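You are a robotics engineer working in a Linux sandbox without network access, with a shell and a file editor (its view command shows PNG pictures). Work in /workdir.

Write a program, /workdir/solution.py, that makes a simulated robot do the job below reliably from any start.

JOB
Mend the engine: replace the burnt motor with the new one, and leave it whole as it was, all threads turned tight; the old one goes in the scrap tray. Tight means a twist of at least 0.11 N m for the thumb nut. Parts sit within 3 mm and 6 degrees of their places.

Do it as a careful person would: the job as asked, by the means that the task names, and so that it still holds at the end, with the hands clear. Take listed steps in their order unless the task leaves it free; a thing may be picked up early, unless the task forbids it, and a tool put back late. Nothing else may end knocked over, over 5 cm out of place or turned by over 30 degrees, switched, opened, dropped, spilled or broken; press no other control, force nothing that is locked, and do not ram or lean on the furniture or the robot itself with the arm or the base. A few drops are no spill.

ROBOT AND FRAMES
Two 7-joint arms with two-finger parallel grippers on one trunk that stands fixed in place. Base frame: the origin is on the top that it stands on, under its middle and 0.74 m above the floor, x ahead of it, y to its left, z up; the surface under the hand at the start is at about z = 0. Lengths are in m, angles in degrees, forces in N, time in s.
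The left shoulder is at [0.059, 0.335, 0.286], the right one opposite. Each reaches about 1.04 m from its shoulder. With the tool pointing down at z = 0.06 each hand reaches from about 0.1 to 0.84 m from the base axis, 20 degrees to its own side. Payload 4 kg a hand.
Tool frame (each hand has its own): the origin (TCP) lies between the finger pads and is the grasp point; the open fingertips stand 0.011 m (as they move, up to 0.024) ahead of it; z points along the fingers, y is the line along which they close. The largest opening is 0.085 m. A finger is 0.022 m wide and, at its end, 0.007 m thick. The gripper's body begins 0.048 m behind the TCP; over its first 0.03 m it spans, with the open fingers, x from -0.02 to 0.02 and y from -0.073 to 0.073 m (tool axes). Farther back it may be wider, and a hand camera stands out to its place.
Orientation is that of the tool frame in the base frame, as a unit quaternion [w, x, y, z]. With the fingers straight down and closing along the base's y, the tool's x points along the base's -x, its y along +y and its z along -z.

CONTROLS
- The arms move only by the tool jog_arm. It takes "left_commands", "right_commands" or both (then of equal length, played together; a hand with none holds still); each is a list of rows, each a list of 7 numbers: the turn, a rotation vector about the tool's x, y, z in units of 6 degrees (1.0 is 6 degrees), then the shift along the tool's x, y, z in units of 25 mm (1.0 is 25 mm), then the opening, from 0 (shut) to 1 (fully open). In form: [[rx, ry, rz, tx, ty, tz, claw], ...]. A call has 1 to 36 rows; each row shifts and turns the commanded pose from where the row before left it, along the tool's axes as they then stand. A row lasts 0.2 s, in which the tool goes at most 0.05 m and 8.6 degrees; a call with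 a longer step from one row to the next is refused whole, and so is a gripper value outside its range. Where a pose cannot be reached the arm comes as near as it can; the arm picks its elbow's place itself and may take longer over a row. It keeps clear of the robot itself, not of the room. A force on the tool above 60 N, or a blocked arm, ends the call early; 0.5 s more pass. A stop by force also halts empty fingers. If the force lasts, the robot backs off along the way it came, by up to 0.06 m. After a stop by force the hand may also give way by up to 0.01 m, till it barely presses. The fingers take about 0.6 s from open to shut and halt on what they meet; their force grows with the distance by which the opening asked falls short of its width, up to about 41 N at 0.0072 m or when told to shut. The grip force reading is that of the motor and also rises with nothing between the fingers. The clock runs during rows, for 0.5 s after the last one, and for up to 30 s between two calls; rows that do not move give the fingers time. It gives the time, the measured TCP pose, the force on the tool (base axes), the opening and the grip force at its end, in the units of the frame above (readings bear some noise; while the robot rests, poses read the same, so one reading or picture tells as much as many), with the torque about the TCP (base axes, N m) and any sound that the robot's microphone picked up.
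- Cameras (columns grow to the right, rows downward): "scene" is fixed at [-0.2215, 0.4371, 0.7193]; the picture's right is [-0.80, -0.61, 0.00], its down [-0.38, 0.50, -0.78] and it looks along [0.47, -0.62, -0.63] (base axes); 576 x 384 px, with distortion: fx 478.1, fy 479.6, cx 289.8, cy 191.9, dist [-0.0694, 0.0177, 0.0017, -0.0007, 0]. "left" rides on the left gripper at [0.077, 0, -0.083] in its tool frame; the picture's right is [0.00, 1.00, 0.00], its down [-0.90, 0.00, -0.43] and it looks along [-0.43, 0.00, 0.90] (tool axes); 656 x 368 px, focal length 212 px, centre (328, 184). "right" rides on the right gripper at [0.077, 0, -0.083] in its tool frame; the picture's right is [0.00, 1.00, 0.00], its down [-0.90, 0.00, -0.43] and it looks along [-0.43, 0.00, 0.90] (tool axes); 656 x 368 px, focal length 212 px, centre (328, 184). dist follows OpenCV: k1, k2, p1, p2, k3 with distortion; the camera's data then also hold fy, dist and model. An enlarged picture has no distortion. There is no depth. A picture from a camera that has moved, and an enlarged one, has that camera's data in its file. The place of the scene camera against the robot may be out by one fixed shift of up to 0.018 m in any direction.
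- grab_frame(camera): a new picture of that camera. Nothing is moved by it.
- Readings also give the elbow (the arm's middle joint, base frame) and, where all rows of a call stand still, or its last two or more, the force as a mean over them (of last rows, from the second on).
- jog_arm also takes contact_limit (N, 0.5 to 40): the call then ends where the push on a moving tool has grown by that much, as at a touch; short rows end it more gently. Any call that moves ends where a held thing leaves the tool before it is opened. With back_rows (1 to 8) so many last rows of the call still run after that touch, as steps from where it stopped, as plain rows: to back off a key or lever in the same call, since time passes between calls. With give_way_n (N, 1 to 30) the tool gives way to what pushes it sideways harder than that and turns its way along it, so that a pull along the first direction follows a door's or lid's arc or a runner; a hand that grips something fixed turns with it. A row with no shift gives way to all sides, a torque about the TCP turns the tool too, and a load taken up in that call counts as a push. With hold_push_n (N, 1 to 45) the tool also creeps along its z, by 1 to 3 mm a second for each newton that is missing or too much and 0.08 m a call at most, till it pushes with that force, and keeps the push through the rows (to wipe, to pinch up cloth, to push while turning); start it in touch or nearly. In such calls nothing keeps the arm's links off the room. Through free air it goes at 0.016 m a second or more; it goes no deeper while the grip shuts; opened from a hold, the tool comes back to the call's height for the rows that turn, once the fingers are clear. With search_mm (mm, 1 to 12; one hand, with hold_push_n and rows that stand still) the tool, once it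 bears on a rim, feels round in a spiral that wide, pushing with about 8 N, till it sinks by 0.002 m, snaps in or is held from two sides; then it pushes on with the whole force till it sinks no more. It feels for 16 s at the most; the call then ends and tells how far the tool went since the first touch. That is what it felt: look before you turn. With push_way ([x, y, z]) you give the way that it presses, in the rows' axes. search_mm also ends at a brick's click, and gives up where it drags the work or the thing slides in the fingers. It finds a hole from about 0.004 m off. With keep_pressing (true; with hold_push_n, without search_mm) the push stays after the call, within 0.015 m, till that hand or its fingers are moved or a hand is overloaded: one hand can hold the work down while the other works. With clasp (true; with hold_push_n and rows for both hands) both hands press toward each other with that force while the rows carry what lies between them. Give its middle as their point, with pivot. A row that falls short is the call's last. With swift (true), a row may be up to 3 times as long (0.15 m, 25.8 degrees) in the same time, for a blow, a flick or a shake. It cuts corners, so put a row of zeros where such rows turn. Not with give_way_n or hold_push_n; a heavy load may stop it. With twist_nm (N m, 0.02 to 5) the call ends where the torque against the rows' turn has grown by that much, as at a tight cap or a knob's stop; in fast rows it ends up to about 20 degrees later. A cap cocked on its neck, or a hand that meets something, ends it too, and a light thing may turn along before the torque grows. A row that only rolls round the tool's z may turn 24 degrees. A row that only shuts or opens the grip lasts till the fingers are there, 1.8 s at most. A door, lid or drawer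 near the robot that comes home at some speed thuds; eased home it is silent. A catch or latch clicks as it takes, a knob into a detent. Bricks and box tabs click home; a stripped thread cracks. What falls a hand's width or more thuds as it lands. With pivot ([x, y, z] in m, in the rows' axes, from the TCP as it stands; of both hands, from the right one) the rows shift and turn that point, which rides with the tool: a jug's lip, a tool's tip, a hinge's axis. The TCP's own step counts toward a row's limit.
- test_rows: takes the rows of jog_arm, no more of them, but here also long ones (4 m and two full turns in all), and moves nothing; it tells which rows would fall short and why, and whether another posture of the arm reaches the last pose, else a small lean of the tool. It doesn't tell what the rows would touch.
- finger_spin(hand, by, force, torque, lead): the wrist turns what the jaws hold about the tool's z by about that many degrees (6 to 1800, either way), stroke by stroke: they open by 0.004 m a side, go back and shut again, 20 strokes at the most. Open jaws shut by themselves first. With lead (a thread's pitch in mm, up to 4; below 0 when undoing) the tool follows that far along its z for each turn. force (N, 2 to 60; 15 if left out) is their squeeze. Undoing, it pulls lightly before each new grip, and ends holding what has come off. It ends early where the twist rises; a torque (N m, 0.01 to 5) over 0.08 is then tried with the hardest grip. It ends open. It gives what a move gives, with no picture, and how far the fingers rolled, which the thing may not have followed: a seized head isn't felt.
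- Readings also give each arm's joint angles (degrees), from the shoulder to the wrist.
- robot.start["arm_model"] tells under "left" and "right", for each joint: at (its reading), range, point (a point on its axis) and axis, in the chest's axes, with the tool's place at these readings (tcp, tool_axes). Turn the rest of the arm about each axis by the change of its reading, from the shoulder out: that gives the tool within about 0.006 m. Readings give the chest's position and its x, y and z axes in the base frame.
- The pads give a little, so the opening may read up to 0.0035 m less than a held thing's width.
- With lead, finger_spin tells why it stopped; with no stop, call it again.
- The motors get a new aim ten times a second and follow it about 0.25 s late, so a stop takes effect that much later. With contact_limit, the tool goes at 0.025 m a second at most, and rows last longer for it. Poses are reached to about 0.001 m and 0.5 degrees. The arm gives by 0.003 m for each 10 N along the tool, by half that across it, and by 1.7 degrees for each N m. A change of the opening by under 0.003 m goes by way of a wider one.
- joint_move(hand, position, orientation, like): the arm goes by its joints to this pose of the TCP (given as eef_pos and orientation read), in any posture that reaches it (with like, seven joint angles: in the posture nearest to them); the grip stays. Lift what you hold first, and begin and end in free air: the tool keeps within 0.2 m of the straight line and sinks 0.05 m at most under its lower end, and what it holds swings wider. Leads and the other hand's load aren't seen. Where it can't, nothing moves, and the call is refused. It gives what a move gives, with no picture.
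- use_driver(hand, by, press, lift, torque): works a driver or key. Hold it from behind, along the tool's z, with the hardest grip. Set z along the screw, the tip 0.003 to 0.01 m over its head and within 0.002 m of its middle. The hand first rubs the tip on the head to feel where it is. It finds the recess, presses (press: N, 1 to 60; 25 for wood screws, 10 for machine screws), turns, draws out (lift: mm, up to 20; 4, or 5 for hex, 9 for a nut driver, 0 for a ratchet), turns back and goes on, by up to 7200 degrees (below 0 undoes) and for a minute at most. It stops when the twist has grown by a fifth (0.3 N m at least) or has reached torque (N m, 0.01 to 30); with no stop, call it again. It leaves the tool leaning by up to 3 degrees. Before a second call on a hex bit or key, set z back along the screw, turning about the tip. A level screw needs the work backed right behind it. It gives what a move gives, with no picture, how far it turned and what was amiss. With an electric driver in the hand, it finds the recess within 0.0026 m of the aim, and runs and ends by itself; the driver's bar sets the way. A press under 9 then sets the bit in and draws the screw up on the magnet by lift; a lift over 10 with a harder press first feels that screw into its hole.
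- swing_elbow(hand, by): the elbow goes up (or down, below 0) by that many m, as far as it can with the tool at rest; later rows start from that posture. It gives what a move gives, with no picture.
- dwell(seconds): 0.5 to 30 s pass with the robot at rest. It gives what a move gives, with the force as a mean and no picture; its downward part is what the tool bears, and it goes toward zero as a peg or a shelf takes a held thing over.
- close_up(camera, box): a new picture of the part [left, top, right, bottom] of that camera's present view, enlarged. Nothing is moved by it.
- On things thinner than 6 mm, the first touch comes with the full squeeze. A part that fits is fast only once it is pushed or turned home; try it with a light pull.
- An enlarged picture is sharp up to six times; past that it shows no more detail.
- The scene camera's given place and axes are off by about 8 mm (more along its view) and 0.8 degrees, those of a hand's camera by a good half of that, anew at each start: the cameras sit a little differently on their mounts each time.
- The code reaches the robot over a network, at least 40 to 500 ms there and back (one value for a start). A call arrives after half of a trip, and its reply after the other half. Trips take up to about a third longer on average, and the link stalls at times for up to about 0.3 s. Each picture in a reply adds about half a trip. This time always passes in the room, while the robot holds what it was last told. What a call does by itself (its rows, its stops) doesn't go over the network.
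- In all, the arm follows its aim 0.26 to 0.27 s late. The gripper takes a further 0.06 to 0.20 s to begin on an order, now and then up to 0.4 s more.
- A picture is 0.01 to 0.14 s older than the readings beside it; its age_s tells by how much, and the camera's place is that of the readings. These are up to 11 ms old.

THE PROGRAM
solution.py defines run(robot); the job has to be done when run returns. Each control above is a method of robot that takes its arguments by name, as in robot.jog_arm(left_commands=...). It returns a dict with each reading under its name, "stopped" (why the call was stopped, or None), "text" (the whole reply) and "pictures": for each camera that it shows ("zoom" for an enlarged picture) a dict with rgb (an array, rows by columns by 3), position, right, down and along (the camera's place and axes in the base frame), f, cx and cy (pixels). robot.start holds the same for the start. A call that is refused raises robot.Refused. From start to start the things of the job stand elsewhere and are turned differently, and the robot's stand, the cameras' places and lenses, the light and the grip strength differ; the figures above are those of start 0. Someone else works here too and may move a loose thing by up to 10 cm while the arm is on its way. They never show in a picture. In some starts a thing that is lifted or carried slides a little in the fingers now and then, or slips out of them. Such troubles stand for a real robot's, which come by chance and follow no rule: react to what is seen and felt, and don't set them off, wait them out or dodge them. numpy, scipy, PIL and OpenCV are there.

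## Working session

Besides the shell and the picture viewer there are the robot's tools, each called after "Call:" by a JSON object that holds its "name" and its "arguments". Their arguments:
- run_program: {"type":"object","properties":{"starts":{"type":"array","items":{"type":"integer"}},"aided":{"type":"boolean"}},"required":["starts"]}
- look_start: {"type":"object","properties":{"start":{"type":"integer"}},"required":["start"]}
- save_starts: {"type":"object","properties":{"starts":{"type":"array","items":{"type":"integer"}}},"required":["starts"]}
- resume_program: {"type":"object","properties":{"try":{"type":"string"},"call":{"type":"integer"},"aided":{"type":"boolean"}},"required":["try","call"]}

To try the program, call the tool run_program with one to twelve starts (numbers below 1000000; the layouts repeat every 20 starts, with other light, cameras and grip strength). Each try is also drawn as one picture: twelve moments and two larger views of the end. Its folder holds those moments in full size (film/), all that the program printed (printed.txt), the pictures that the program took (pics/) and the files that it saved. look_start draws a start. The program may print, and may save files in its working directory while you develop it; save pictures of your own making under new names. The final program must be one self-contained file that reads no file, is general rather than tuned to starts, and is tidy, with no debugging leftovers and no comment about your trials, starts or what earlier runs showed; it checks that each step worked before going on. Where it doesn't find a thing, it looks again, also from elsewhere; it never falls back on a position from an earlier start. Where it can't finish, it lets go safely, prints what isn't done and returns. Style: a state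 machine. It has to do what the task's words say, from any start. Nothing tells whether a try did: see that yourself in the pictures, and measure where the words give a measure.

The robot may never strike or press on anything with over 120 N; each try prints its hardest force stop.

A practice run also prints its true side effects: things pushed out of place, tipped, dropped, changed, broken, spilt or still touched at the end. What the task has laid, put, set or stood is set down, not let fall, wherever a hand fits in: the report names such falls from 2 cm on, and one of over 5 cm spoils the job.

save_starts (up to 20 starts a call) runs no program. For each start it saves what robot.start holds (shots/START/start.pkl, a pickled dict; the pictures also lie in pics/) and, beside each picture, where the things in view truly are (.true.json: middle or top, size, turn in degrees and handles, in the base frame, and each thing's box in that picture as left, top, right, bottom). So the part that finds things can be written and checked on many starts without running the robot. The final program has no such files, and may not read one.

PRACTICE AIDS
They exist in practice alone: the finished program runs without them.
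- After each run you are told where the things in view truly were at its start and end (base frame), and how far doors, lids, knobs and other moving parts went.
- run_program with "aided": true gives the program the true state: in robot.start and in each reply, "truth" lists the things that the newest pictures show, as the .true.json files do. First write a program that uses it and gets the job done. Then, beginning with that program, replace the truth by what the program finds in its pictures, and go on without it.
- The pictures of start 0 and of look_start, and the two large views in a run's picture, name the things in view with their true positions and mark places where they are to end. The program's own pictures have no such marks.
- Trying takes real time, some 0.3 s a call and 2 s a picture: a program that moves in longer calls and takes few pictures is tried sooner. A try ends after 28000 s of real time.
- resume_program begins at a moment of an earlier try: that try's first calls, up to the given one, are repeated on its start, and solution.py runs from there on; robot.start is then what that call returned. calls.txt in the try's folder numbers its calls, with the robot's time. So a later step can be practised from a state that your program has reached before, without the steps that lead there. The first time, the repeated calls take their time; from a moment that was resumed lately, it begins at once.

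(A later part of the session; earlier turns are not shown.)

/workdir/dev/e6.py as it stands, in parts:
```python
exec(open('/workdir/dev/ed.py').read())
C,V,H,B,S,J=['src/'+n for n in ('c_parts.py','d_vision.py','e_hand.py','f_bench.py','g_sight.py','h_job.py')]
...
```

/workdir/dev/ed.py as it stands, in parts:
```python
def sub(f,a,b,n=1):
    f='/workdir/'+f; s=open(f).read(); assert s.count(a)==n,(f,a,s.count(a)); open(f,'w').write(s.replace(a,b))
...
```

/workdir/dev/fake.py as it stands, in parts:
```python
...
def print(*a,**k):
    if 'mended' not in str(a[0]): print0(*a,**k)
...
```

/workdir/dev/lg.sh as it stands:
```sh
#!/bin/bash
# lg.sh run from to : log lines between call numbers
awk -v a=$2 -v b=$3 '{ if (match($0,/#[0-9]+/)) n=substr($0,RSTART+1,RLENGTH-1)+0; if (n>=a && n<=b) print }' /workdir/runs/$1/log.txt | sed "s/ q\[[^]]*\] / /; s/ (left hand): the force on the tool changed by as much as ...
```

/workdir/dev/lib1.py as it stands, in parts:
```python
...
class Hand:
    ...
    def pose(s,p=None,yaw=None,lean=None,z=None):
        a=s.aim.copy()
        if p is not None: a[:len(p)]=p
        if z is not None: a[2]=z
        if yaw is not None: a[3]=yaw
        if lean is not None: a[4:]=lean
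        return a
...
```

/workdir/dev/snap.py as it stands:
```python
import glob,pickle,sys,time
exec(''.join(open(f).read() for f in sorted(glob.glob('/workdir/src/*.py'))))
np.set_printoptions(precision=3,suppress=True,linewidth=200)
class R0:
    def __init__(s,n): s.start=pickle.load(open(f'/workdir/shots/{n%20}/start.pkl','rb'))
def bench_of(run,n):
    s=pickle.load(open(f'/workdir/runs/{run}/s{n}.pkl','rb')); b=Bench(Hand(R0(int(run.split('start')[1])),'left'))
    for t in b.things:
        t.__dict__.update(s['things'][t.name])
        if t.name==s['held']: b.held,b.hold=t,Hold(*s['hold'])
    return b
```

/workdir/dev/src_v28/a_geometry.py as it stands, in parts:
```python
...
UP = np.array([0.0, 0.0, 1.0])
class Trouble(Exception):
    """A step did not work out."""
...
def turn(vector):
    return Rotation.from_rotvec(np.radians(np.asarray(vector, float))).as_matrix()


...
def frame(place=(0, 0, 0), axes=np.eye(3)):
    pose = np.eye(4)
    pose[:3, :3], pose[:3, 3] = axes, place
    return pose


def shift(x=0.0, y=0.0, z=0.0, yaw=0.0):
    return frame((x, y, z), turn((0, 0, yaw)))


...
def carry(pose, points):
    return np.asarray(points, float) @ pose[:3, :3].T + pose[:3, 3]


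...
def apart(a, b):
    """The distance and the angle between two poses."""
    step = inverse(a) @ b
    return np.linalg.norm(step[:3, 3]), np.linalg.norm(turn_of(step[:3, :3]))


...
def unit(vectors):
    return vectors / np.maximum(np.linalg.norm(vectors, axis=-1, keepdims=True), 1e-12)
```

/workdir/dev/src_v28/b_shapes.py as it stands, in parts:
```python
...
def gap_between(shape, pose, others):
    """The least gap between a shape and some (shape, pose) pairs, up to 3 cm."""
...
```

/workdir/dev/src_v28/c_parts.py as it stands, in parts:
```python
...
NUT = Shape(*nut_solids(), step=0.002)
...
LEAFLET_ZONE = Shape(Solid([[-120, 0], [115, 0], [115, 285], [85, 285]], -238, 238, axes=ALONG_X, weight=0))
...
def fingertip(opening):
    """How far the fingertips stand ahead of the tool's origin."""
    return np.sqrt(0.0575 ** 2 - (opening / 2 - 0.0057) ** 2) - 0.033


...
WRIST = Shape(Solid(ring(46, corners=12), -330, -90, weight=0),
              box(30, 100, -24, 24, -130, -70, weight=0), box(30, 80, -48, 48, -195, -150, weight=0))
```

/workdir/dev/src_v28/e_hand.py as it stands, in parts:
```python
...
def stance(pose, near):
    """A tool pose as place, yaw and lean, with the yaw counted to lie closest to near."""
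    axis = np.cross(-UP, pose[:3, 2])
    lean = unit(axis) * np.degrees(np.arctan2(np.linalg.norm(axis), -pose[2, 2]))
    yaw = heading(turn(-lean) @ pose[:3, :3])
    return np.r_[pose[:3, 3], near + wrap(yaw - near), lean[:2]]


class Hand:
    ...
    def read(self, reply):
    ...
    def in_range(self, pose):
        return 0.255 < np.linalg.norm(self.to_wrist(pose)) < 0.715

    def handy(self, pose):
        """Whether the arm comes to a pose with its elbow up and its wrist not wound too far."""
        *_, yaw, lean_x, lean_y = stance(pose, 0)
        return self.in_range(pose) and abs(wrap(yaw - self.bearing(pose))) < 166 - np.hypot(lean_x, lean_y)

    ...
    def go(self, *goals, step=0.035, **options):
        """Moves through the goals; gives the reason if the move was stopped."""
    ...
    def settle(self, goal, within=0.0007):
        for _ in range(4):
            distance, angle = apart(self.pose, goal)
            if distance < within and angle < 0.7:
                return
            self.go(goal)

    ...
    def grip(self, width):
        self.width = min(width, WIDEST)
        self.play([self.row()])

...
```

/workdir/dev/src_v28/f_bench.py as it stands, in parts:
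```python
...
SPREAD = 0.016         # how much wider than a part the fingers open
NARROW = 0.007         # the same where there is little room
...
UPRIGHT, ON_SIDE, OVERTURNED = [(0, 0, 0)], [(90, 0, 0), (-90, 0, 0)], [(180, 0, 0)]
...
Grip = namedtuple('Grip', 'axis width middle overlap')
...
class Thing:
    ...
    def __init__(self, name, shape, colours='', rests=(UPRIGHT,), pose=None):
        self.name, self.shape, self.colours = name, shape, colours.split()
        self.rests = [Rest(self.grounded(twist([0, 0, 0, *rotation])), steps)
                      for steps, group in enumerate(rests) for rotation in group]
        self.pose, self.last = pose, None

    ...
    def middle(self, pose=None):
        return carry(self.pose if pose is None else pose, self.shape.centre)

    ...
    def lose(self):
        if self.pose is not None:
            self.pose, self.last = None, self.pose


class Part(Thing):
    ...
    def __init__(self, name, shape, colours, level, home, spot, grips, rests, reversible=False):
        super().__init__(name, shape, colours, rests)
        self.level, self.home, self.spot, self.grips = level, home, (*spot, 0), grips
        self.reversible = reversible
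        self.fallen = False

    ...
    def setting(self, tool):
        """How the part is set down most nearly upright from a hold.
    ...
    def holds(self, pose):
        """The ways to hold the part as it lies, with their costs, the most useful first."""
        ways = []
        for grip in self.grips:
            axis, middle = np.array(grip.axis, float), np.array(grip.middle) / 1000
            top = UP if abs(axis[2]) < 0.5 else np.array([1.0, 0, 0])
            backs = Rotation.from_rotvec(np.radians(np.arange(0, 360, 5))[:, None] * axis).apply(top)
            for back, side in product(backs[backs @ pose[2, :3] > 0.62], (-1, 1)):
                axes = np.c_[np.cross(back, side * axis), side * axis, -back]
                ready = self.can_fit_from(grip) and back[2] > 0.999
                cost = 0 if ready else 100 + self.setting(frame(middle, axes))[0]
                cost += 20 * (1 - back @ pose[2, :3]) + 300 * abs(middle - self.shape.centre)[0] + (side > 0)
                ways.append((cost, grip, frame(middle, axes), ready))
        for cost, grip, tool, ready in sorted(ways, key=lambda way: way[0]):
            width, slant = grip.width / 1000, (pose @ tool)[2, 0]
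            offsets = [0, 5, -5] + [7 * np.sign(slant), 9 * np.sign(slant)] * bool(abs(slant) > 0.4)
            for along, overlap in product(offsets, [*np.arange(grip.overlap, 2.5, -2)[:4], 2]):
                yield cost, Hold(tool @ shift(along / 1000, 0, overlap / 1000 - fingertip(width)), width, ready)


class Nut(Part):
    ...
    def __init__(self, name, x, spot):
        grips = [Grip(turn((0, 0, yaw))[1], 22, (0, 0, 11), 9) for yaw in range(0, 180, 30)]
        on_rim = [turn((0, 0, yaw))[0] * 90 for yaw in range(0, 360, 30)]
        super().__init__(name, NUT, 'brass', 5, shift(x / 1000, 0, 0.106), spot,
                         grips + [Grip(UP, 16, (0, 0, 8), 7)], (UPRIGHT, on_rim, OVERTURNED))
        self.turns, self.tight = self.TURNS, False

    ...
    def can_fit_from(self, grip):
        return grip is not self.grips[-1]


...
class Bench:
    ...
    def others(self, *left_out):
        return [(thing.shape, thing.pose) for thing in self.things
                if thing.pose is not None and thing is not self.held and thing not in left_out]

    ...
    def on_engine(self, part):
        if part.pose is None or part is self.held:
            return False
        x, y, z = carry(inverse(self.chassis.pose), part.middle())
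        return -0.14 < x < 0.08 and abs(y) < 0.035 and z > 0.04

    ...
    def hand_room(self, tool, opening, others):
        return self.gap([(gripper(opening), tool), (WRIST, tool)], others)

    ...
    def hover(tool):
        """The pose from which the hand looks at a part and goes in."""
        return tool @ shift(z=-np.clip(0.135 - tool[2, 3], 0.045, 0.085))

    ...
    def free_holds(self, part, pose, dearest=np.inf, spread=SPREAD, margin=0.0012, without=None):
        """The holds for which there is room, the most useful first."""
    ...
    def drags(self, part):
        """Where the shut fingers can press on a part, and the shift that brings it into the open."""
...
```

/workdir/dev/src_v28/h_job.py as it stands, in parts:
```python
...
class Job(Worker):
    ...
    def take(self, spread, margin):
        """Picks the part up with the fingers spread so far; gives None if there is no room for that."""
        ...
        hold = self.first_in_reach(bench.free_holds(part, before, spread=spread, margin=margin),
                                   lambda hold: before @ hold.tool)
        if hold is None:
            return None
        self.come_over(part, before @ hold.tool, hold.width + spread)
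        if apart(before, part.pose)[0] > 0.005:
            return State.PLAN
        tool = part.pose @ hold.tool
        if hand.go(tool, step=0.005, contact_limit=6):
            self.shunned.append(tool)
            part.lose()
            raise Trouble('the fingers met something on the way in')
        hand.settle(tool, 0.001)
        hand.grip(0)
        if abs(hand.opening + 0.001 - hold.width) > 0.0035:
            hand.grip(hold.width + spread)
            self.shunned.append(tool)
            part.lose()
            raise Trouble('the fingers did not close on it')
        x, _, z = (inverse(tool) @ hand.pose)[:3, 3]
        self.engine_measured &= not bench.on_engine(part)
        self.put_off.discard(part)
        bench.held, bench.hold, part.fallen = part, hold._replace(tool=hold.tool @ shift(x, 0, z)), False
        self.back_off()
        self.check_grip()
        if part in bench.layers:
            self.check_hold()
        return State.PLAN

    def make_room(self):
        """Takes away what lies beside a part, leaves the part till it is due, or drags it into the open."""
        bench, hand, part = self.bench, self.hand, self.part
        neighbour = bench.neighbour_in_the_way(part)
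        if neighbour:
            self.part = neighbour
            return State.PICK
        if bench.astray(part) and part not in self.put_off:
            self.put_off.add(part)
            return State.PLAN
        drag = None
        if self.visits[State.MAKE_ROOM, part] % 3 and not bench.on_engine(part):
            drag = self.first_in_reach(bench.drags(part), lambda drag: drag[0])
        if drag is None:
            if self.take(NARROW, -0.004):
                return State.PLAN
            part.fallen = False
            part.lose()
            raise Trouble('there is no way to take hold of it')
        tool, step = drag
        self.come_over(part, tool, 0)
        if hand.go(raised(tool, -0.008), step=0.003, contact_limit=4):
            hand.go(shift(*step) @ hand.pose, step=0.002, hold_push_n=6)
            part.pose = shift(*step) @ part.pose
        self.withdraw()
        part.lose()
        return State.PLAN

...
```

```bash
cd /workdir && cat > dev/x.py <<'E'
exec(open('/workdir/dev/snap.py').read())
b=bench_of('029_start40',967); nut=b.nuts[0]
t=time.time(); print(len(list(nut.holds(nut.pose))),time.time()-t)
t=time.time(); print(next(b.free_holds(nut,nut.pose),None),time.time()-t)
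t=time.time(); print(next(b.drags(nut),None),time.time()-t)
E
OMP_NUM_THREADS=1 timeout 200 python3 -u dev/x.py; cat dev/o1.txt
```

```text
2826 0.04948019981384277
None 4.451024293899536
None 10.363478183746338
```

```bash
cd /workdir && cat > dev/e1.py <<'E'
exec(open('/workdir/dev/ed.py').read())
sub('src/f_bench.py','''        grips = [Grip(turn((0, 0, yaw))[1], 22, (0, 0, 11), 9) for yaw in range(0, 180, 30)]
        on_rim = [turn((0, 0, yaw))[0] * 90 for yaw in range(0, 360, 30)]
        super().__init__(name, NUT, 'brass', 5, shift(x / 1000, 0, 0.106), spot,
                         grips + [Grip(UP, 16, (0, 0, 8), 7)], (UPRIGHT, on_rim, OVERTURNED))
''','''        spokes = [turn((0, 0, yaw))[0] for yaw in range(0, 360, 30)]
        grips = [Grip(spoke, 22, (0, 0, 11), 9) for spoke in spokes[:6]] + [Grip(UP, 16, (0, 0, 8), 7)]
        grips += [Grip(unit(spoke + rise * UP), 23.5, (0, 0, 10), 7) for spoke in spokes for rise in (0.58, 1.73)]
        super().__init__(name, NUT, 'brass', 5, shift(x / 1000, 0, 0.106), spot, grips,
                         (UPRIGHT, [90 * spoke for spoke in spokes], OVERTURNED))
''')
sub('src/f_bench.py','''        return grip is not self.grips[-1]
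''','''        return grip.axis[2] == 0
''')
sub('src/f_bench.py','''            top = UP if abs(axis[2]) < 0.5 else np.array([1.0, 0, 0])
''','''            top = unit(UP - axis[2] * axis) if axis[2] < 1 else np.array([1.0, 0, 0])
''')
sub('src/f_bench.py','''                cost = 0 if ready else 100 + self.setting(frame(middle, axes))[0]
''','''                cost = 0 if ready else 100 + self.setting(frame(middle, axes))[0] + 150 * (0 < axis[2] < 1)
''')
E
python3 dev/e1.py; cat > dev/x.py <<'E'
exec(open('/workdir/dev/snap.py').read())
b=bench_of('029_start40',967); nut=b.nuts[0]
t=time.time(); print(len(list(nut.holds(nut.pose))),time.time()-t, nut.pose)
for sp,m in ((SPREAD,0.0012),(NARROW,0.0005)):
  t=time.time()
  for h in islice(b.free_holds(nut,nut.pose,spread=sp,margin=m),4):
    T=nut.pose@h.tool; print(sp,stance(T,0),h.width,carry(T,(0,0,fingertip(h.width))),T[:3,1],time.time()-t)
  print(time.time()-t)
E
OMP_NUM_THREADS=1 timeout 400 python3 -u dev/x.py
```

```text
14618 0.2727186679840088 [[ 0.791 -0.    -0.612  0.219]
 [-0.612 -0.    -0.791  0.147]
 [-0.     1.    -0.     0.02 ]
 [ 0.     0.     0.     1.   ]]
20.823904514312744
21.010860443115234
```

```bash
cd /workdir && cat > dev/x.py <<'E'
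exec(open('/workdir/dev/snap.py').read())
b=bench_of('029_start40',967); nut=b.nuts[0]; R=[]
print(nut.middle(), b.board.pose[:3,3], b.chassis.pose[:3,3], b.leaflet.pose[:3,3])
oth=b.others(nut)
for c,h in nut.holds(nut.pose):
    T=nut.pose@h.tool
    if abs(T[2,1])>0.3 or T[0,2]>-0.2: continue
    R.append((b.hand_room(T,h.width+NARROW,oth),c,h))
R.sort(key=lambda r:-r[0])
for r,c,h in R[:14]:
    T=nut.pose@h.tool; o=h.width+NARROW
    print(round(r*1000,1),round(c),stance(T,0),h.width,carry(T,(0,0,fingertip(h.width))),'own',round(1000*b.hand_room(T,o,[(NUT,nut.pose)]),1),b.hand.handy(T),b.hand.in_range(b.hover(T)),round(gap_between(WRIST,b.hover(T),[(LEAFLET_ZONE,b.leaflet.pose)]),3),{t.name:round(1000*b.hand_room(T,o,[(t.shape,t.pose)]),1) for t in (b.board,b.chassis,b.body,b.leaflet)})
E
OMP_NUM_THREADS=1 timeout 400 python3 -u dev/x.py
```

```text
[0.214 0.14  0.02 ] [0.179 0.018 0.001] [0.176 0.02  0.001] [ 0.444 -0.006 -0.   ]
-1.3 346 [   0.23     0.146    0.032 -157.852  -16.951   41.672] 0.0235 [0.214 0.139 0.015] own 2.6 False True -0.018 {'service board': np.float64(-1.3), 'chassis': np.float64(-1.2), 'body': np.float64(6.6), 'leaflet': np.float64(6.5)}
-1.5 345 [   0.229    0.146    0.034 -157.853  -15.066   37.041] 0.0235 [0.215 0.14  0.015] own 2.6 False True 0.015 {'service board': np.float64(-0.3), 'chassis': np.float64(-1.5), 'body': np.float64(6.7), 'leaflet': np.float64(8.7)}
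-1.7 344 [   0.228    0.145    0.035 -157.853  -13.181   32.41 ] 0.0235 [0.215 0.14  0.016] own 2.6 False True 0.03 {'service board': np.float64(-0.6), 'chassis': np.float64(-1.7), 'body': np.float64(5.6), 'leaflet': np.float64(9.7)}
-1.7 345 [  0.228   0.145   0.035  22.147 -13.181  32.41 ] 0.0235 [0.215 0.14  0.016] own 2.6 True True -0.015 {'service board': np.float64(-0.6), 'chassis': np.float64(-1.7), 'body': np.float64(5.6), 'leaflet': np.float64(1.0)}
-1.7 353 [  0.225   0.141   0.038 -13.513 -10.103  20.978] 0.0235 [0.216 0.137 0.016] own 2.9 True True 0.026 {'service board': np.float64(-1.7), 'chassis': np.float64(-1.7), 'body': np.float64(0.3), 'leaflet': np.float64(7.3)}
-1.7 353 [  0.225   0.141   0.039 -13.513 -10.103  20.978] 0.0235 [0.216 0.137 0.017] own 2.9 True True 0.026 {'service board': np.float64(-0.7), 'chassis': np.float64(-1.7), 'body': np.float64(0.6), 'leaflet': np.float64(8.2)}
-1.8 343 [   0.227    0.144    0.037 -157.853  -11.296   27.779] 0.0235 [0.215 0.14  0.016] own 2.6 True True 0.03 {'service board': np.float64(-0.9), 'chassis': np.float64(-1.8), 'body': np.float64(3.7), 'leaflet': np.float64(10.8)}
-1.8 344 [  0.227   0.144   0.037  22.147 -11.296  27.779] 0.0235 [0.215 0.14  0.016] own 2.6 True True 0.001 {'service board': np.float64(-0.9), 'chassis': np.float64(-1.8), 'body': np.float64(4.2), 'leaflet': np.float64(9.4)}
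-1.9 342 [  0.226   0.141   0.038 165.831  -8.817  25.869] 0.0235 [0.216 0.137 0.016] own 2.9 False True 0.03 {'service board': np.float64(-1.9), 'chassis': np.float64(-1.0), 'body': np.float64(1.6), 'leaflet': np.float64(7.0)}
-1.9 358 [  0.226   0.141   0.038 -14.169  -8.817  25.869] 0.0235 [0.216 0.137 0.016] own 2.9 True True 0.01 {'service board': np.float64(-1.9), 'chassis': np.float64(-1.0), 'body': np.float64(1.6), 'leaflet': np.float64(7.0)}
-2.0 346 [   0.23     0.146    0.032 -157.852  -16.951   41.672] 0.0235 [0.214 0.139 0.014] own 2.6 False True -0.018 {'service board': np.float64(-2.0), 'chassis': np.float64(-1.9), 'body': np.float64(7.0), 'leaflet': np.float64(6.7)}
-2.1 345 [   0.229    0.145    0.033 -157.853  -15.066   37.041] 0.0235 [0.214 0.139 0.015] own 2.6 False True 0.015 {'service board': np.float64(-1.3), 'chassis': np.float64(-2.1), 'body': np.float64(6.8), 'leaflet': np.float64(7.9)}
-2.2 346 [  0.224   0.141   0.039 165.162  -7.454  30.742] 0.0235 [0.211 0.138 0.018] own 2.3 False True 0.03 {'service board': np.float64(-2.2), 'chassis': np.float64(-2.1), 'body': np.float64(-0.6), 'leaflet': np.float64(8.1)}
-2.2 389 [  0.224   0.141   0.039 -14.838  -7.454  30.742] 0.0235 [0.211 0.138 0.018] own 2.3 True True -0.001 {'service board': np.float64(-2.2), 'chassis': np.float64(-2.1), 'body': np.float64(-0.6), 'leaflet': np.float64(8.1)}
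```

```bash
cd /workdir && cat > dev/e1.py <<'E'
exec(open('/workdir/dev/ed.py').read())
sub('src/h_job.py','''            if self.take(NARROW, -0.004):
''','''            if any(self.take(NARROW, -squeeze) for squeeze in (0.001, 0.002, 0.004)):
''')
sub('src/h_job.py','''        if hand.go(tool, step=0.005, contact_limit=6):
            self.shunned.append(tool)
            part.lose()
            raise Trouble('the fingers met something on the way in')
        hand.settle(tool, 0.001)
        hand.grip(0)
''','''        self.engine_measured &= margin > 0 and not bench.on_engine(part)
        if not hand.go(tool, step=0.005, contact_limit=6):
            hand.settle(tool, 0.001)
        elif margin > 0 or apart(hand.pose, tool)[0] > 0.004:
            self.shunned.append(tool)
            part.lose()
            raise Trouble('the fingers met something on the way in')
        hand.grip(0)
''')
sub('src/h_job.py','''        self.engine_measured &= not bench.on_engine(part)
        self.put_off.discard(part)
''','''        self.put_off.discard(part)
''')
E
python3 dev/e1.py; cat dev/hooks.py; python3 dev/build.py dev "$(cat dev/tidy.txt)" runs/029_start40/s967.pkl; grep -n "^ *[0-9]* .*1739\." runs/029_start40/calls.txt | head; head -3 runs/029_start40/calls.txt | cut -c1-200
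```

```text
# ======================================================= development hooks
import pickle, time, base64, traceback
np.set_printoptions(precision=4, suppress=True, linewidth=200)
LOG = open('log.txt', 'a')
def log(*a): print(*a, file=LOG, flush=True)
NAMES = {'body': ('engine body', (-.033, 0, .042)), 'clamp': ('motor clamp', (0, 0, .0075)), 'ballast block': ('ballast block', (0, 0, .006)),
         'circuit board': ('circuit board', (0, 0, .006)), 'front nut': ('thumb nut', (0, 0, .008)), 'rear nut': ('thumb nut', (0, 0, .008)),
         'new motor': ('new motor', (-.001, 0, .013)), 'burnt motor': ('burnt motor', (-.001, 0, .013)), 'chassis': ('engine chassis', (-.031, 0, .062)),
         'leaflet': ('engine leaflet', (0, 0, .133)), 'scrap tray': ('scrap tray', (0, 0, .01)), 'service board': ('service board', (-.031, 0, .011))}
class Proxy:
    def __init__(s, robot, calls=0): s.r = robot; s.start = robot.start; s.Refused = robot.Refused; s.calls = calls; s.last = robot.start; s.truth = []
    def __getattr__(s, k):
        def f(**a):
            s.calls += 1
            d = STAGE and k == 'jog_arm' and STAGE(s, a)
            try: d = d or getattr(s.r, k)(**a)
            except s.Refused as e: log('    REFUSED', k, str(e)[:200]); raise
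            if 'time_s' in d: s.last = d
            if k == 'close_up': s.truth = d.get('truth', []); s.pic = d['pictures']['zoom']
            if k == 'jog_arm':
                side = 'left' if 'left_commands' in a else 'right'; rows = a.pop(side + '_commands')
                w, x, y, z = d[side + '_orientation']; st = stance(frame(d[side + '_eef_pos'], Rotation.from_quat([x, y, z, w]).as_matrix()), -90)
                log(f"    #{s.calls} {d['time_s']} {side[0]} {len(rows)}r w{rows[-1][6]*85:.0f} {a or ''} at {(st[:3]*1000).round(1)} {st[3:].round(1)} f{d[side+'_ft_force']} tz{d[side+'_ft_torque'][2]} o{d[side+'_opening']*1000:.1f} q{[round(v) for v in d[side+'_joint angles']]} {(d['stopped'] or '')[:150].replace('the commanded pose is now the measured one','')}", *[l for l in d['text'].split('\n') if 'sound' in l[:20] or 'hear' in l[:20]])
            elif k == 'test_rows':
                if 'every row is in reach' not in d['text']: log('    test_rows', d['text'][27:200])
            elif k == 'swing_elbow': log(f"    #{s.calls} {d['time_s']} SWING", d['left_eef_pos'], d['left_joint angles'], d['left_elbow'], d['stopped'])
            elif k == 'joint_move': log(f"    #{s.calls} {d['time_s']} JOINT_MOVE", d['left_eef_pos'], d['left_joint angles'], d['stopped'])
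            elif k == 'finger_spin': log(f"    #{s.calls} {d['time_s']} spin", d['text'].split('truth')[0].split('\n')[-3:], d['left_eef_pos'], d['left_opening'])
            return d
        return f
def versus(thing, pose, truth):
    if pose is None: return 'none'
    name, c = NAMES.get(thing.name, (None, (0, 0, 0))); c = carry(pose, c)
    s = f"{(c*1000).round(1)} yaw {heading(pose):.1f} tilt {tilt(pose):.1f}"
    t = [t for t in truth if t['name'] == name]
    if t:
        t = min(t, key=lambda t: np.linalg.norm(c - t['centre'])); s += f" | ERR {((c - t['centre'])*1000).round(1)} true yaw {t['yaw']} tilt {t['tilt']}"
    return s
_look, _fits, _step, _calibrate = Worker.look, Worker.fits, Job.step, calibrate
def look(self, *a, **k):
    p = _look(self, *a, **k); p.number = ROBOT.calls; p.truth = ROBOT.truth
    pickle.dump(dict(pic=ROBOT.pic, p=self.hand.pose[:3, 3], R=self.hand.pose[:3, :3], opening=self.hand.opening, truth=ROBOT.truth, mount=self.mount, gain=self.gain), open(f'p{p.number}.pkl', 'wb'))
    return p
FITS = []
def fits(self, thing, guesses, pictures, freedom, **k):
    t = time.process_time(); r = _fits(self, thing, guesses, pictures, freedom, **k); who = traceback.extract_stack()[-2].name
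    log(f"  FIT {who} {thing.name} pics {[p.number for p in pictures]} n {sum(map(len, guesses))} marks {[round(m, 2) for m, _ in r[:4]]}", versus(thing, r[0][1], pictures[-1].truth), f'cpu {time.process_time()-t:.1f}')
    FITS.append(dict(who=who, name=thing.name, pics=[p.number for p in pictures], prior=thing.pose, found=r[:4], freedom=freedom, options=k, held=self.bench.held and self.bench.held.name, poses={t.name: t.pose for t in self.bench.things}))
    pickle.dump(FITS, open('fits.pkl', 'wb'))
    return r
def calibrate(views, engine):
    m, e = _calibrate(views, engine); log('  CAL', len(views), (m[:3, 3] * 1000).round(1), turn_of(m[:3, :3]).round(2), 'engine', (e[:2, 3] * 1000).round(1), round(heading(e), 2)); return m, e
def snapshot(self):
    b = self.bench
    return dict(things={t.name: {k: getattr(t, k) for k in ('pose', 'last', 'turns', 'tight', 'fallen') if hasattr(t, k)} for t in b.things}, held=b.held and b.held.name, hold=b.hold and tuple(b.hold),
                mount=self.mount, gain=self.gain, room=b.spare_room and b.spare_room.number, measured=self.engine_measured, width=self.hand.width, calls=ROBOT.calls)
def step(self, state):
    if state is State.PLAN and self.surveyed: pickle.dump(snapshot(self), open(f's{ROBOT.calls}.pkl', 'wb'))
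    else: log(f"{state.name} {self.part and self.part.name} #{ROBOT.calls} t {ROBOT.last['time_s']}")
    if STOP and STOP(self, state): return State.DONE
    r = _step(self, state)
    if state in (State.PICK, State.MAKE_ROOM) and self.bench.held: log('  HOLD', self.bench.hold.width, self.bench.hold.ready, (self.bench.hold.tool[:3, 3] * 1000).round(1), stance(self.bench.hold.tool, 0)[3:].round(1))
    return r
_check = Worker.check_hold
def check_hold(self):
    before = self.bench.hold; r = _check(self); part = self.bench.held
    log('  HELD', part.name, 'stayed', r, 'ready', self.bench.hold.ready, '| was', versus(part, self.hand.pose @ inverse(before.tool), ROBOT.truth), '| now', versus(part, part.pose, ROBOT.truth).split('|')[-1][:24]); return r
Worker.look, Worker.fits, Job.step, Worker.check_hold = look, fits, step, check_hold
_print = print
def print(*a, **k):
    if 'file' in k: _print(*a, **k)
    else: log('!!', *a)
STOP = SNAP = STAGE = None
def run(robot):
    try: run_(robot)
    except Exception as e: log(traceback.format_exc()); _print('CRASH', repr(e)[:100])
def run_(robot):
    global ROBOT, JOB
    ROBOT = Proxy(robot)
    JOB = job = Job(ROBOT)
    if not SNAP: job.run()
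    else:
        s = pickle.loads(base64.b64decode(SNAP[min(SNAP, key=lambda t: abs(t - robot.start['time_s']))])); b = job.bench; ROBOT.calls += s['calls']
        for t in b.things:
            t.fallen = s['things'][t.name]['pose'] is None and t.name != 'new motor'; t.__dict__.update(s['things'][t.name])
            if t.name == s['held']: b.held, b.hold = t, Hold(*s['hold'])
        job.mount, job.engine_measured, job.hand.width, job.surveyed = s['mount'], s['measured'], s['width'], True
        s['roompic']['rgb'] = cv2.imdecode(s['roompic']['rgb'], 1); job.gain = s.get('gain', 1.0); b.spare_room = Picture(s['roompic'], job.mount, (), job.gain); b.spare_room.number = s['room']
        state = State.PLAN
        while state is not State.DONE: state = job.step(state)
    log('END', ROBOT.last['time_s'])
runs/029_start40 resume at 967 1739.8
965:965 1739.0 s jog_arm
966:966 1739.8 s jog_arm
967:967 1739.9 s close_up
1 0.1 s grab_frame
2 3.5 s jog_arm
3 6.1 s jog_arm
```

Call:
{"name": "resume_program", "arguments": {"try": "029_start40", "call": 967, "aided": true}}

```text
start 40: the program ran to its end; ended at 2602 s after 522 calls; force stops 0; side effects: none; picture: runs/030_start40/film.png
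truly, at the start (base frame, m): new motor middle [0.271, 0.145, 0.018], turned 155.0 degrees; engine body middle [0.18, 0.052, 0.085], turned -90.0 degrees; thumb nut middle [0.18, 0.067, 0.114], turned -90.0 degrees; thumb nut middle [0.18, -0.029, 0.114], turned -90.0 degrees; scrap tray inside top [0.18, -0.13, 0.013], turned -90.0 degrees; engine leaflet middle [0.442, -0.003, 0.133], turned -84.0 degrees; scrap tray middle [0.18, -0.13, 0.019], turned -90.0 degrees; engine chassis middle [0.18, 0.05, 0.062], turned -90.0 degrees; service board middle [0.18, 0.05, 0.011], turned -90.0 degrees
truly, at the end (base frame, m): engine body middle [0.177, 0.052, 0.085], turned -89.0 degrees; thumb nut middle [0.177, 0.068, 0.114], turned 119.0 degrees; thumb nut middle [0.603, 0.377, 0.008], turned -165.0 degrees; burnt motor middle [0.181, -0.132, 0.026], turned -90.0 degrees; scrap tray inside top [0.18, -0.131, 0.013], turned -90.0 degrees; engine leaflet middle [0.442, -0.004, 0.133], turned -84.0 degrees; blue plug middle [0.426, -0.509, 0.007], turned -90.0 degrees; blue plug middle [0.426, -0.455, 0.007], turned -90.0 degrees; purple plug middle [0.426, -0.561, 0.007], turned -90.0 degrees; blue lead middle [0.301, -0.482, 0.003]; purple plug middle [0.426, -0.615, 0.007], turned -90.0 degrees; purple lead middle [0.301, -0.588, 0.003]; green plug middle [0.426, -0.667, 0.007], turned -90.0 degrees; green lead middle [0.301, -0.694, 0.003]; green plug middle [0.426, -0.721, 0.007], turned -90.0 degrees
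truly, parts that move: door lever turns from 0 (shut) to 40 (open) degrees: -0 at the start, -0 to -0 on the way, -0 at the end
```

```bash
cd /workdir; dev/lg.sh 030_start40 0 1060 190 | grep -v "test_rows\|FIT locate" | head -90; grep -v "^    #" runs/030_start40/log.txt | grep -v "^  FIT\|test_rows" | cut -c1-160 | tail -42
```

```text
PICK front nut #968 t 1739.9
MAKE_ROOM front nut #968 t 1739.9
PICK front nut #968 t 1739.9
MAKE_ROOM front nut #968 t 1739.9
 #971 1773.8 l 14r w30 at [267. 160.9 110.3] [-157.8 -11.6 28. ] f[-0.1, 0.9, 0.8] tz-0.03 o30.7 
 FIT confirm front nut pics [972] n 219 marks [0.39, 0.39, 0.32, 0.3] [214.3 141. 20.2] yaw -37.9 tilt 90.0 | ERR [-0.7 1. 0.2] true yaw -38.0 tilt 90
 #973 1778.2 l 17r w30 {cl: 6} at [231.2 146.7 44.3] [-158.2 -10.8 27.9] f[0.3, -0.8, -0.1] tz-0.02 o30.7 stop 17 C
!! MAKE_ROOM, front nut: the fingers met something on the way in
RECOVER front nut #973 t 1778.2
 #974 1779.0 l 1r w30 at [231.2 146.8 44.4] [-158. -11. 28.] f[1.2, 0.3, 0.3] tz0.02 o30.7 
 #975 1783.0 l 17r w30 {cl: 7} at [269.6 161.1 118.6] [-158.1 -10.9 27.8] f[0.1, -0.1, 0.2] tz0.0 o30.7 
FIND front nut #975 t 1783.0
 #978 1786.7 l 14r w85 at [263.6 141.7 240.1] [-89.8 -0.2 0.1] f[-0.2, -0.3, 0.1] tz-0.02 o85.2 
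 #982 1791.4 l 3r w85 at [264.3 139.2 169.7] [-89.8 0.3 0. ] f[-0.6, -0.7, -0.7] tz-0.01 o85.2 
 #986 1795.2 l 13r w85 at [253.1 189.1 127.9] [-179.5 0. -0.2] f[0.7, -0.2, -0.4] tz-0.02 o85.2 
 #990 1800.2 l 6r w85 at [157.2 228.1 221.6] [-134.7 -0.1 -0. ] f[0.4, -1.4, 0.3] tz0.04 o85.2 
 #992 1801.6 SWING [0.1575, 0.2284, 0.2219] [4.1, -21.3, -25.8, 137.1, -10.5, 62.7, 111.3] [-0.0939, 0.347, 0.6773] None
 #995 1808.6 l 25r w85 at [154.7 228.7 218.1] [45.5 0.3 -0.1] f[-0.5, 0.4, 0.2] tz0.0 o85.2 
 #997 1812.3 l 1r w85 {cl: 7} at [155.6 228.5 223. ] [45.3 0.2 -0.3] f[0.3, -0.1, 0.6] tz0.03 o85.2 
 #998 1814.4 SWING [0.1554, 0.2286, 0.223] [7.2, -21.4, -24.9, 137.1, -9.5, 62.8, -71.4] [-0.0932, 0.3558, 0.6763] None
 #1001 1816.0 l 4r w85 at [208.3 170.7 131.3] [45. 0. 0.3] f[0.6, 0.0, -0.6] tz-0.03 o85.2 
 #1005 1818.4 l 6r w85 at [279. 101.9 131.5] [45.4 -0.2 -0.2] f[0.7, 0.7, -0.2] tz0.01 o85.2 
MEASURE front nut #1006 t 1818.4
 #1009 1823.6 l 7r w85 at [226.1 21.6 192.4] [-269.7 0.2 0. ] f[0.3, 0.6, 0.6] tz-0.02 o85.2 
 #1013 1829.5 l 24r w85 at [225.7 21.5 192.9] [-89.8 -0.3 -0.3] f[-0.1, -0.4, 0.1] tz-0.02 o85.2 
 FIT confirm chassis pics [1010, 1014] n 76 marks [0.59, 0.41, 0.32] [176. 51. 62.7] yaw -89.0 tilt 0.3 | ERR [-1. -0. 0.7] true yaw -89.0 tilt 0
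PICK front nut #1014 t 1829.5
 #1015 1832.5 SWING [0.2252, 0.0214, 0.1929] [40.6, 15.7, -26.0, 113.2, 8.8, 52.6, 18.6] [0.1485, 0.2607, 0.6922] None
MAKE_ROOM front nut #1015 t 1832.5
 #1018 1867.2 l 19r w30 at [258.2 157.5 114.8] [22.2 -9.4 23.3] f[0.3, -0.1, 0.1] tz0.01 o30.7 
 FIT confirm front nut pics [1019] n 219 marks [0.54, 0.54, 0.38, 0.38] [212.9 139.7 19.9] yaw 143.7 tilt 89.9 | ERR [-1.1 -0.3 -0.1] true yaw -38.0 tilt 90
PICK front nut #1019 t 1867.2
MAKE_ROOM front nut #1019 t 1867.2
 #1022 1903.0 l 24r w30 at [257.9 157.2 114.4] [-156.5 -10.1 23. ] f[0.9, -0.4, -0.3] tz0.01 o30.7 
 FIT confirm front nut pics [1023] n 219 marks [0.49, 0.48, 0.36, 0.35] [214.6 141.6 19.9] yaw 142.2 tilt 89.9 | ERR [ 0.6 1.6 -0.1] true yaw -38.0 tilt 90
 #1024 1907.7 l 17r w30 {cl: 6} at [229.5 146.5 40.9] [-157.9 -9.5 23.2] f[3.4, 1.1, -1.0] tz-0.08 o30.7 stop 17 C
!! MAKE_ROOM, front nut: the fingers met something on the way in
RECOVER front nut #1024 t 1907.7
 #1025 1908.5 l 1r w30 at [229.4 146.2 41.3] [-157.9 -9.4 23. ] f[4.4, 1.9, -1.2] tz-0.08 o30.7 
 #1026 1912.5 l 17r w30 {cl: 7} at [261.8 159.5 120. ] [-157.9 -9.5 23.2] f[0.3, 0.1, 0.4] tz-0.01 o30.7 
 #1027 1914.4 SWING [0.2614, 0.1595, 0.1195] [4.1, 27.2, -21.4, 122.4, -11.1, 50.1, 141.5] [0.2503, 0.3194, 0.6607] None
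FIND front nut #1027 t 1914.4
 #1030 1917.9 l 13r w85 at [263.5 141.1 240.1] [-89.8 0.3 0. ] f[1.1, 0.4, -0.6] tz-0.03 o84.9 
 #1034 1922.6 l 3r w85 at [264. 138.9 168.8] [-90. -0.1 -0.1] f[-0.2, 0.4, -0.1] tz0.01 o84.9 
 #1038 1926.2 l 12r w85 at [251.7 189.5 130.3] [-179.7 -0.3 0.2] f[0.3, -0.8, 0.5] tz-0.02 o84.9 
 #1042 1932.7 l 13r w85 at [266.6 133. 142.9] [-89.5 0. -0.2] f[-0.4, 0.8, 0.7] tz-0.01 o84.9 
 #1046 1938.7 l 24r w85 at [266.7 133. 142. ] [-269.8 -0. 0.3] f[-0.4, 0.0, 0.9] tz0.0 o84.9 
 #1050 1942.9 l 2r w85 at [302.7 125.8 129.7] [-269.6 0.2 0. ] f[1.5, 0.0, -0.2] tz-0.01 o84.9 
 #1054 1949.1 l 25r w85 at [301.6 125.3 130.1] [-90.1 0.1 -0.1] f[-0.2, 0.4, 1.2] tz-0.02 o84.9 
MEASURE front nut #1055 t 1949.1
 #1058 1954.3 l 5r w85 at [227.4 20.3 193.3] [-89.5 -0.2 -0.1] f[-1.2, 0.1, -0.2] tz-0.02 o84.9 
PICK front nut #1019 t 1867.2
MAKE_ROOM front nut #1019 t 1867.2
!! MAKE_ROOM, front nut: the fingers met something on the way in
RECOVER front nut #1024 t 1907.7
FIND front nut #1027 t 1914.4
MEASURE front nut #1055 t 1949.1
PICK front nut #1063 t 1955.9
MAKE_ROOM front nut #1063 t 1955.9
!! MAKE_ROOM, front nut: the fingers met something on the way in
RECOVER front nut #1068 t 1995.5
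FIND front nut #1070 t 2000.3
MEASURE front nut #1098 t 2032.5
PICK front nut #1106 t 2039.4
!! PICK, front nut: the fingers did not close on it
RECOVER front nut #1115 t 2060.1
FIND front nut #1117 t 2064.9
PICK front nut #1278 t 2259.0
MAKE_ROOM front nut #1278 t 2259.0
!! MAKE_ROOM, front nut: it is not where it was
RECOVER front nut #1282 t 2293.9
FIND front nut #1284 t 2297.5
PICK front nut #1426 t 2465.4
MAKE_ROOM front nut #1426 t 2465.4
PICK front nut #1431 t 2500.4
PICK front nut #1435 t 2504.9
PICK front nut #1439 t 2528.1
  HOLD 0.016 False [ 9.4 20.9  8. ] [-10.  -88.6  15.6]
LAY_ASIDE front nut #1447 t 2544.3
  HELD front nut stayed False ready False | was [467.3 380.3  44.3] yaw 90.7 tilt 89.9 | ERR [-0.7  4.3  1.3] true yaw 94.0 tilt 86 | now  ERR [-0.8  2.3  1.7] 
LAY_ASIDE front nut #1452 t 2549.8
  HELD front nut stayed False ready False | was [468.3 379.4  47. ] yaw 90.1 tilt 90.2 | ERR [0.3 2.4 2. ] true yaw 93.0 tilt 87 | now  ERR [-1.2 -8.8 -8.6] tr
LAY_ASIDE front nut #1456 t 2551.8
  HELD front nut stayed True ready False | was [466.9 379.   45.9] yaw 90.2 tilt 89.8 | ERR [ -1.1  -8.  -10.1] true yaw 95.0 tilt 86 | now  ERR [ -1.2  -8.  -1
PICK front nut #1465 t 2564.2
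  HOLD 0.022 False [ 0.  17.5 18.4] [-90. -65.  -0.]
LAY_ASIDE front nut #1472 t 2576.0
  HELD front nut stayed True ready False | was [603.2 378.6  43.7] yaw 179.7 tilt 12.8 | ERR [ 0.2 -0.4 -1.3] true yaw -166.0 tilt 13 | now  ERR [ 0.   0.3 -0.4
!! LAY_ASIDE, front nut: it did not come down on what was to bear it
RECOVER front nut #1478 t 2586.9
LAY_ASIDE front nut #1480 t 2590.4
  HELD front nut stayed True ready False | was [602.7 380.1  45.3] yaw -179.7 tilt 12.9 | ERR [-0.3  0.1 -0.7] true yaw -166.0 tilt 13 | now  ERR [-0.4 -0.  -0.
END 2601.4
```

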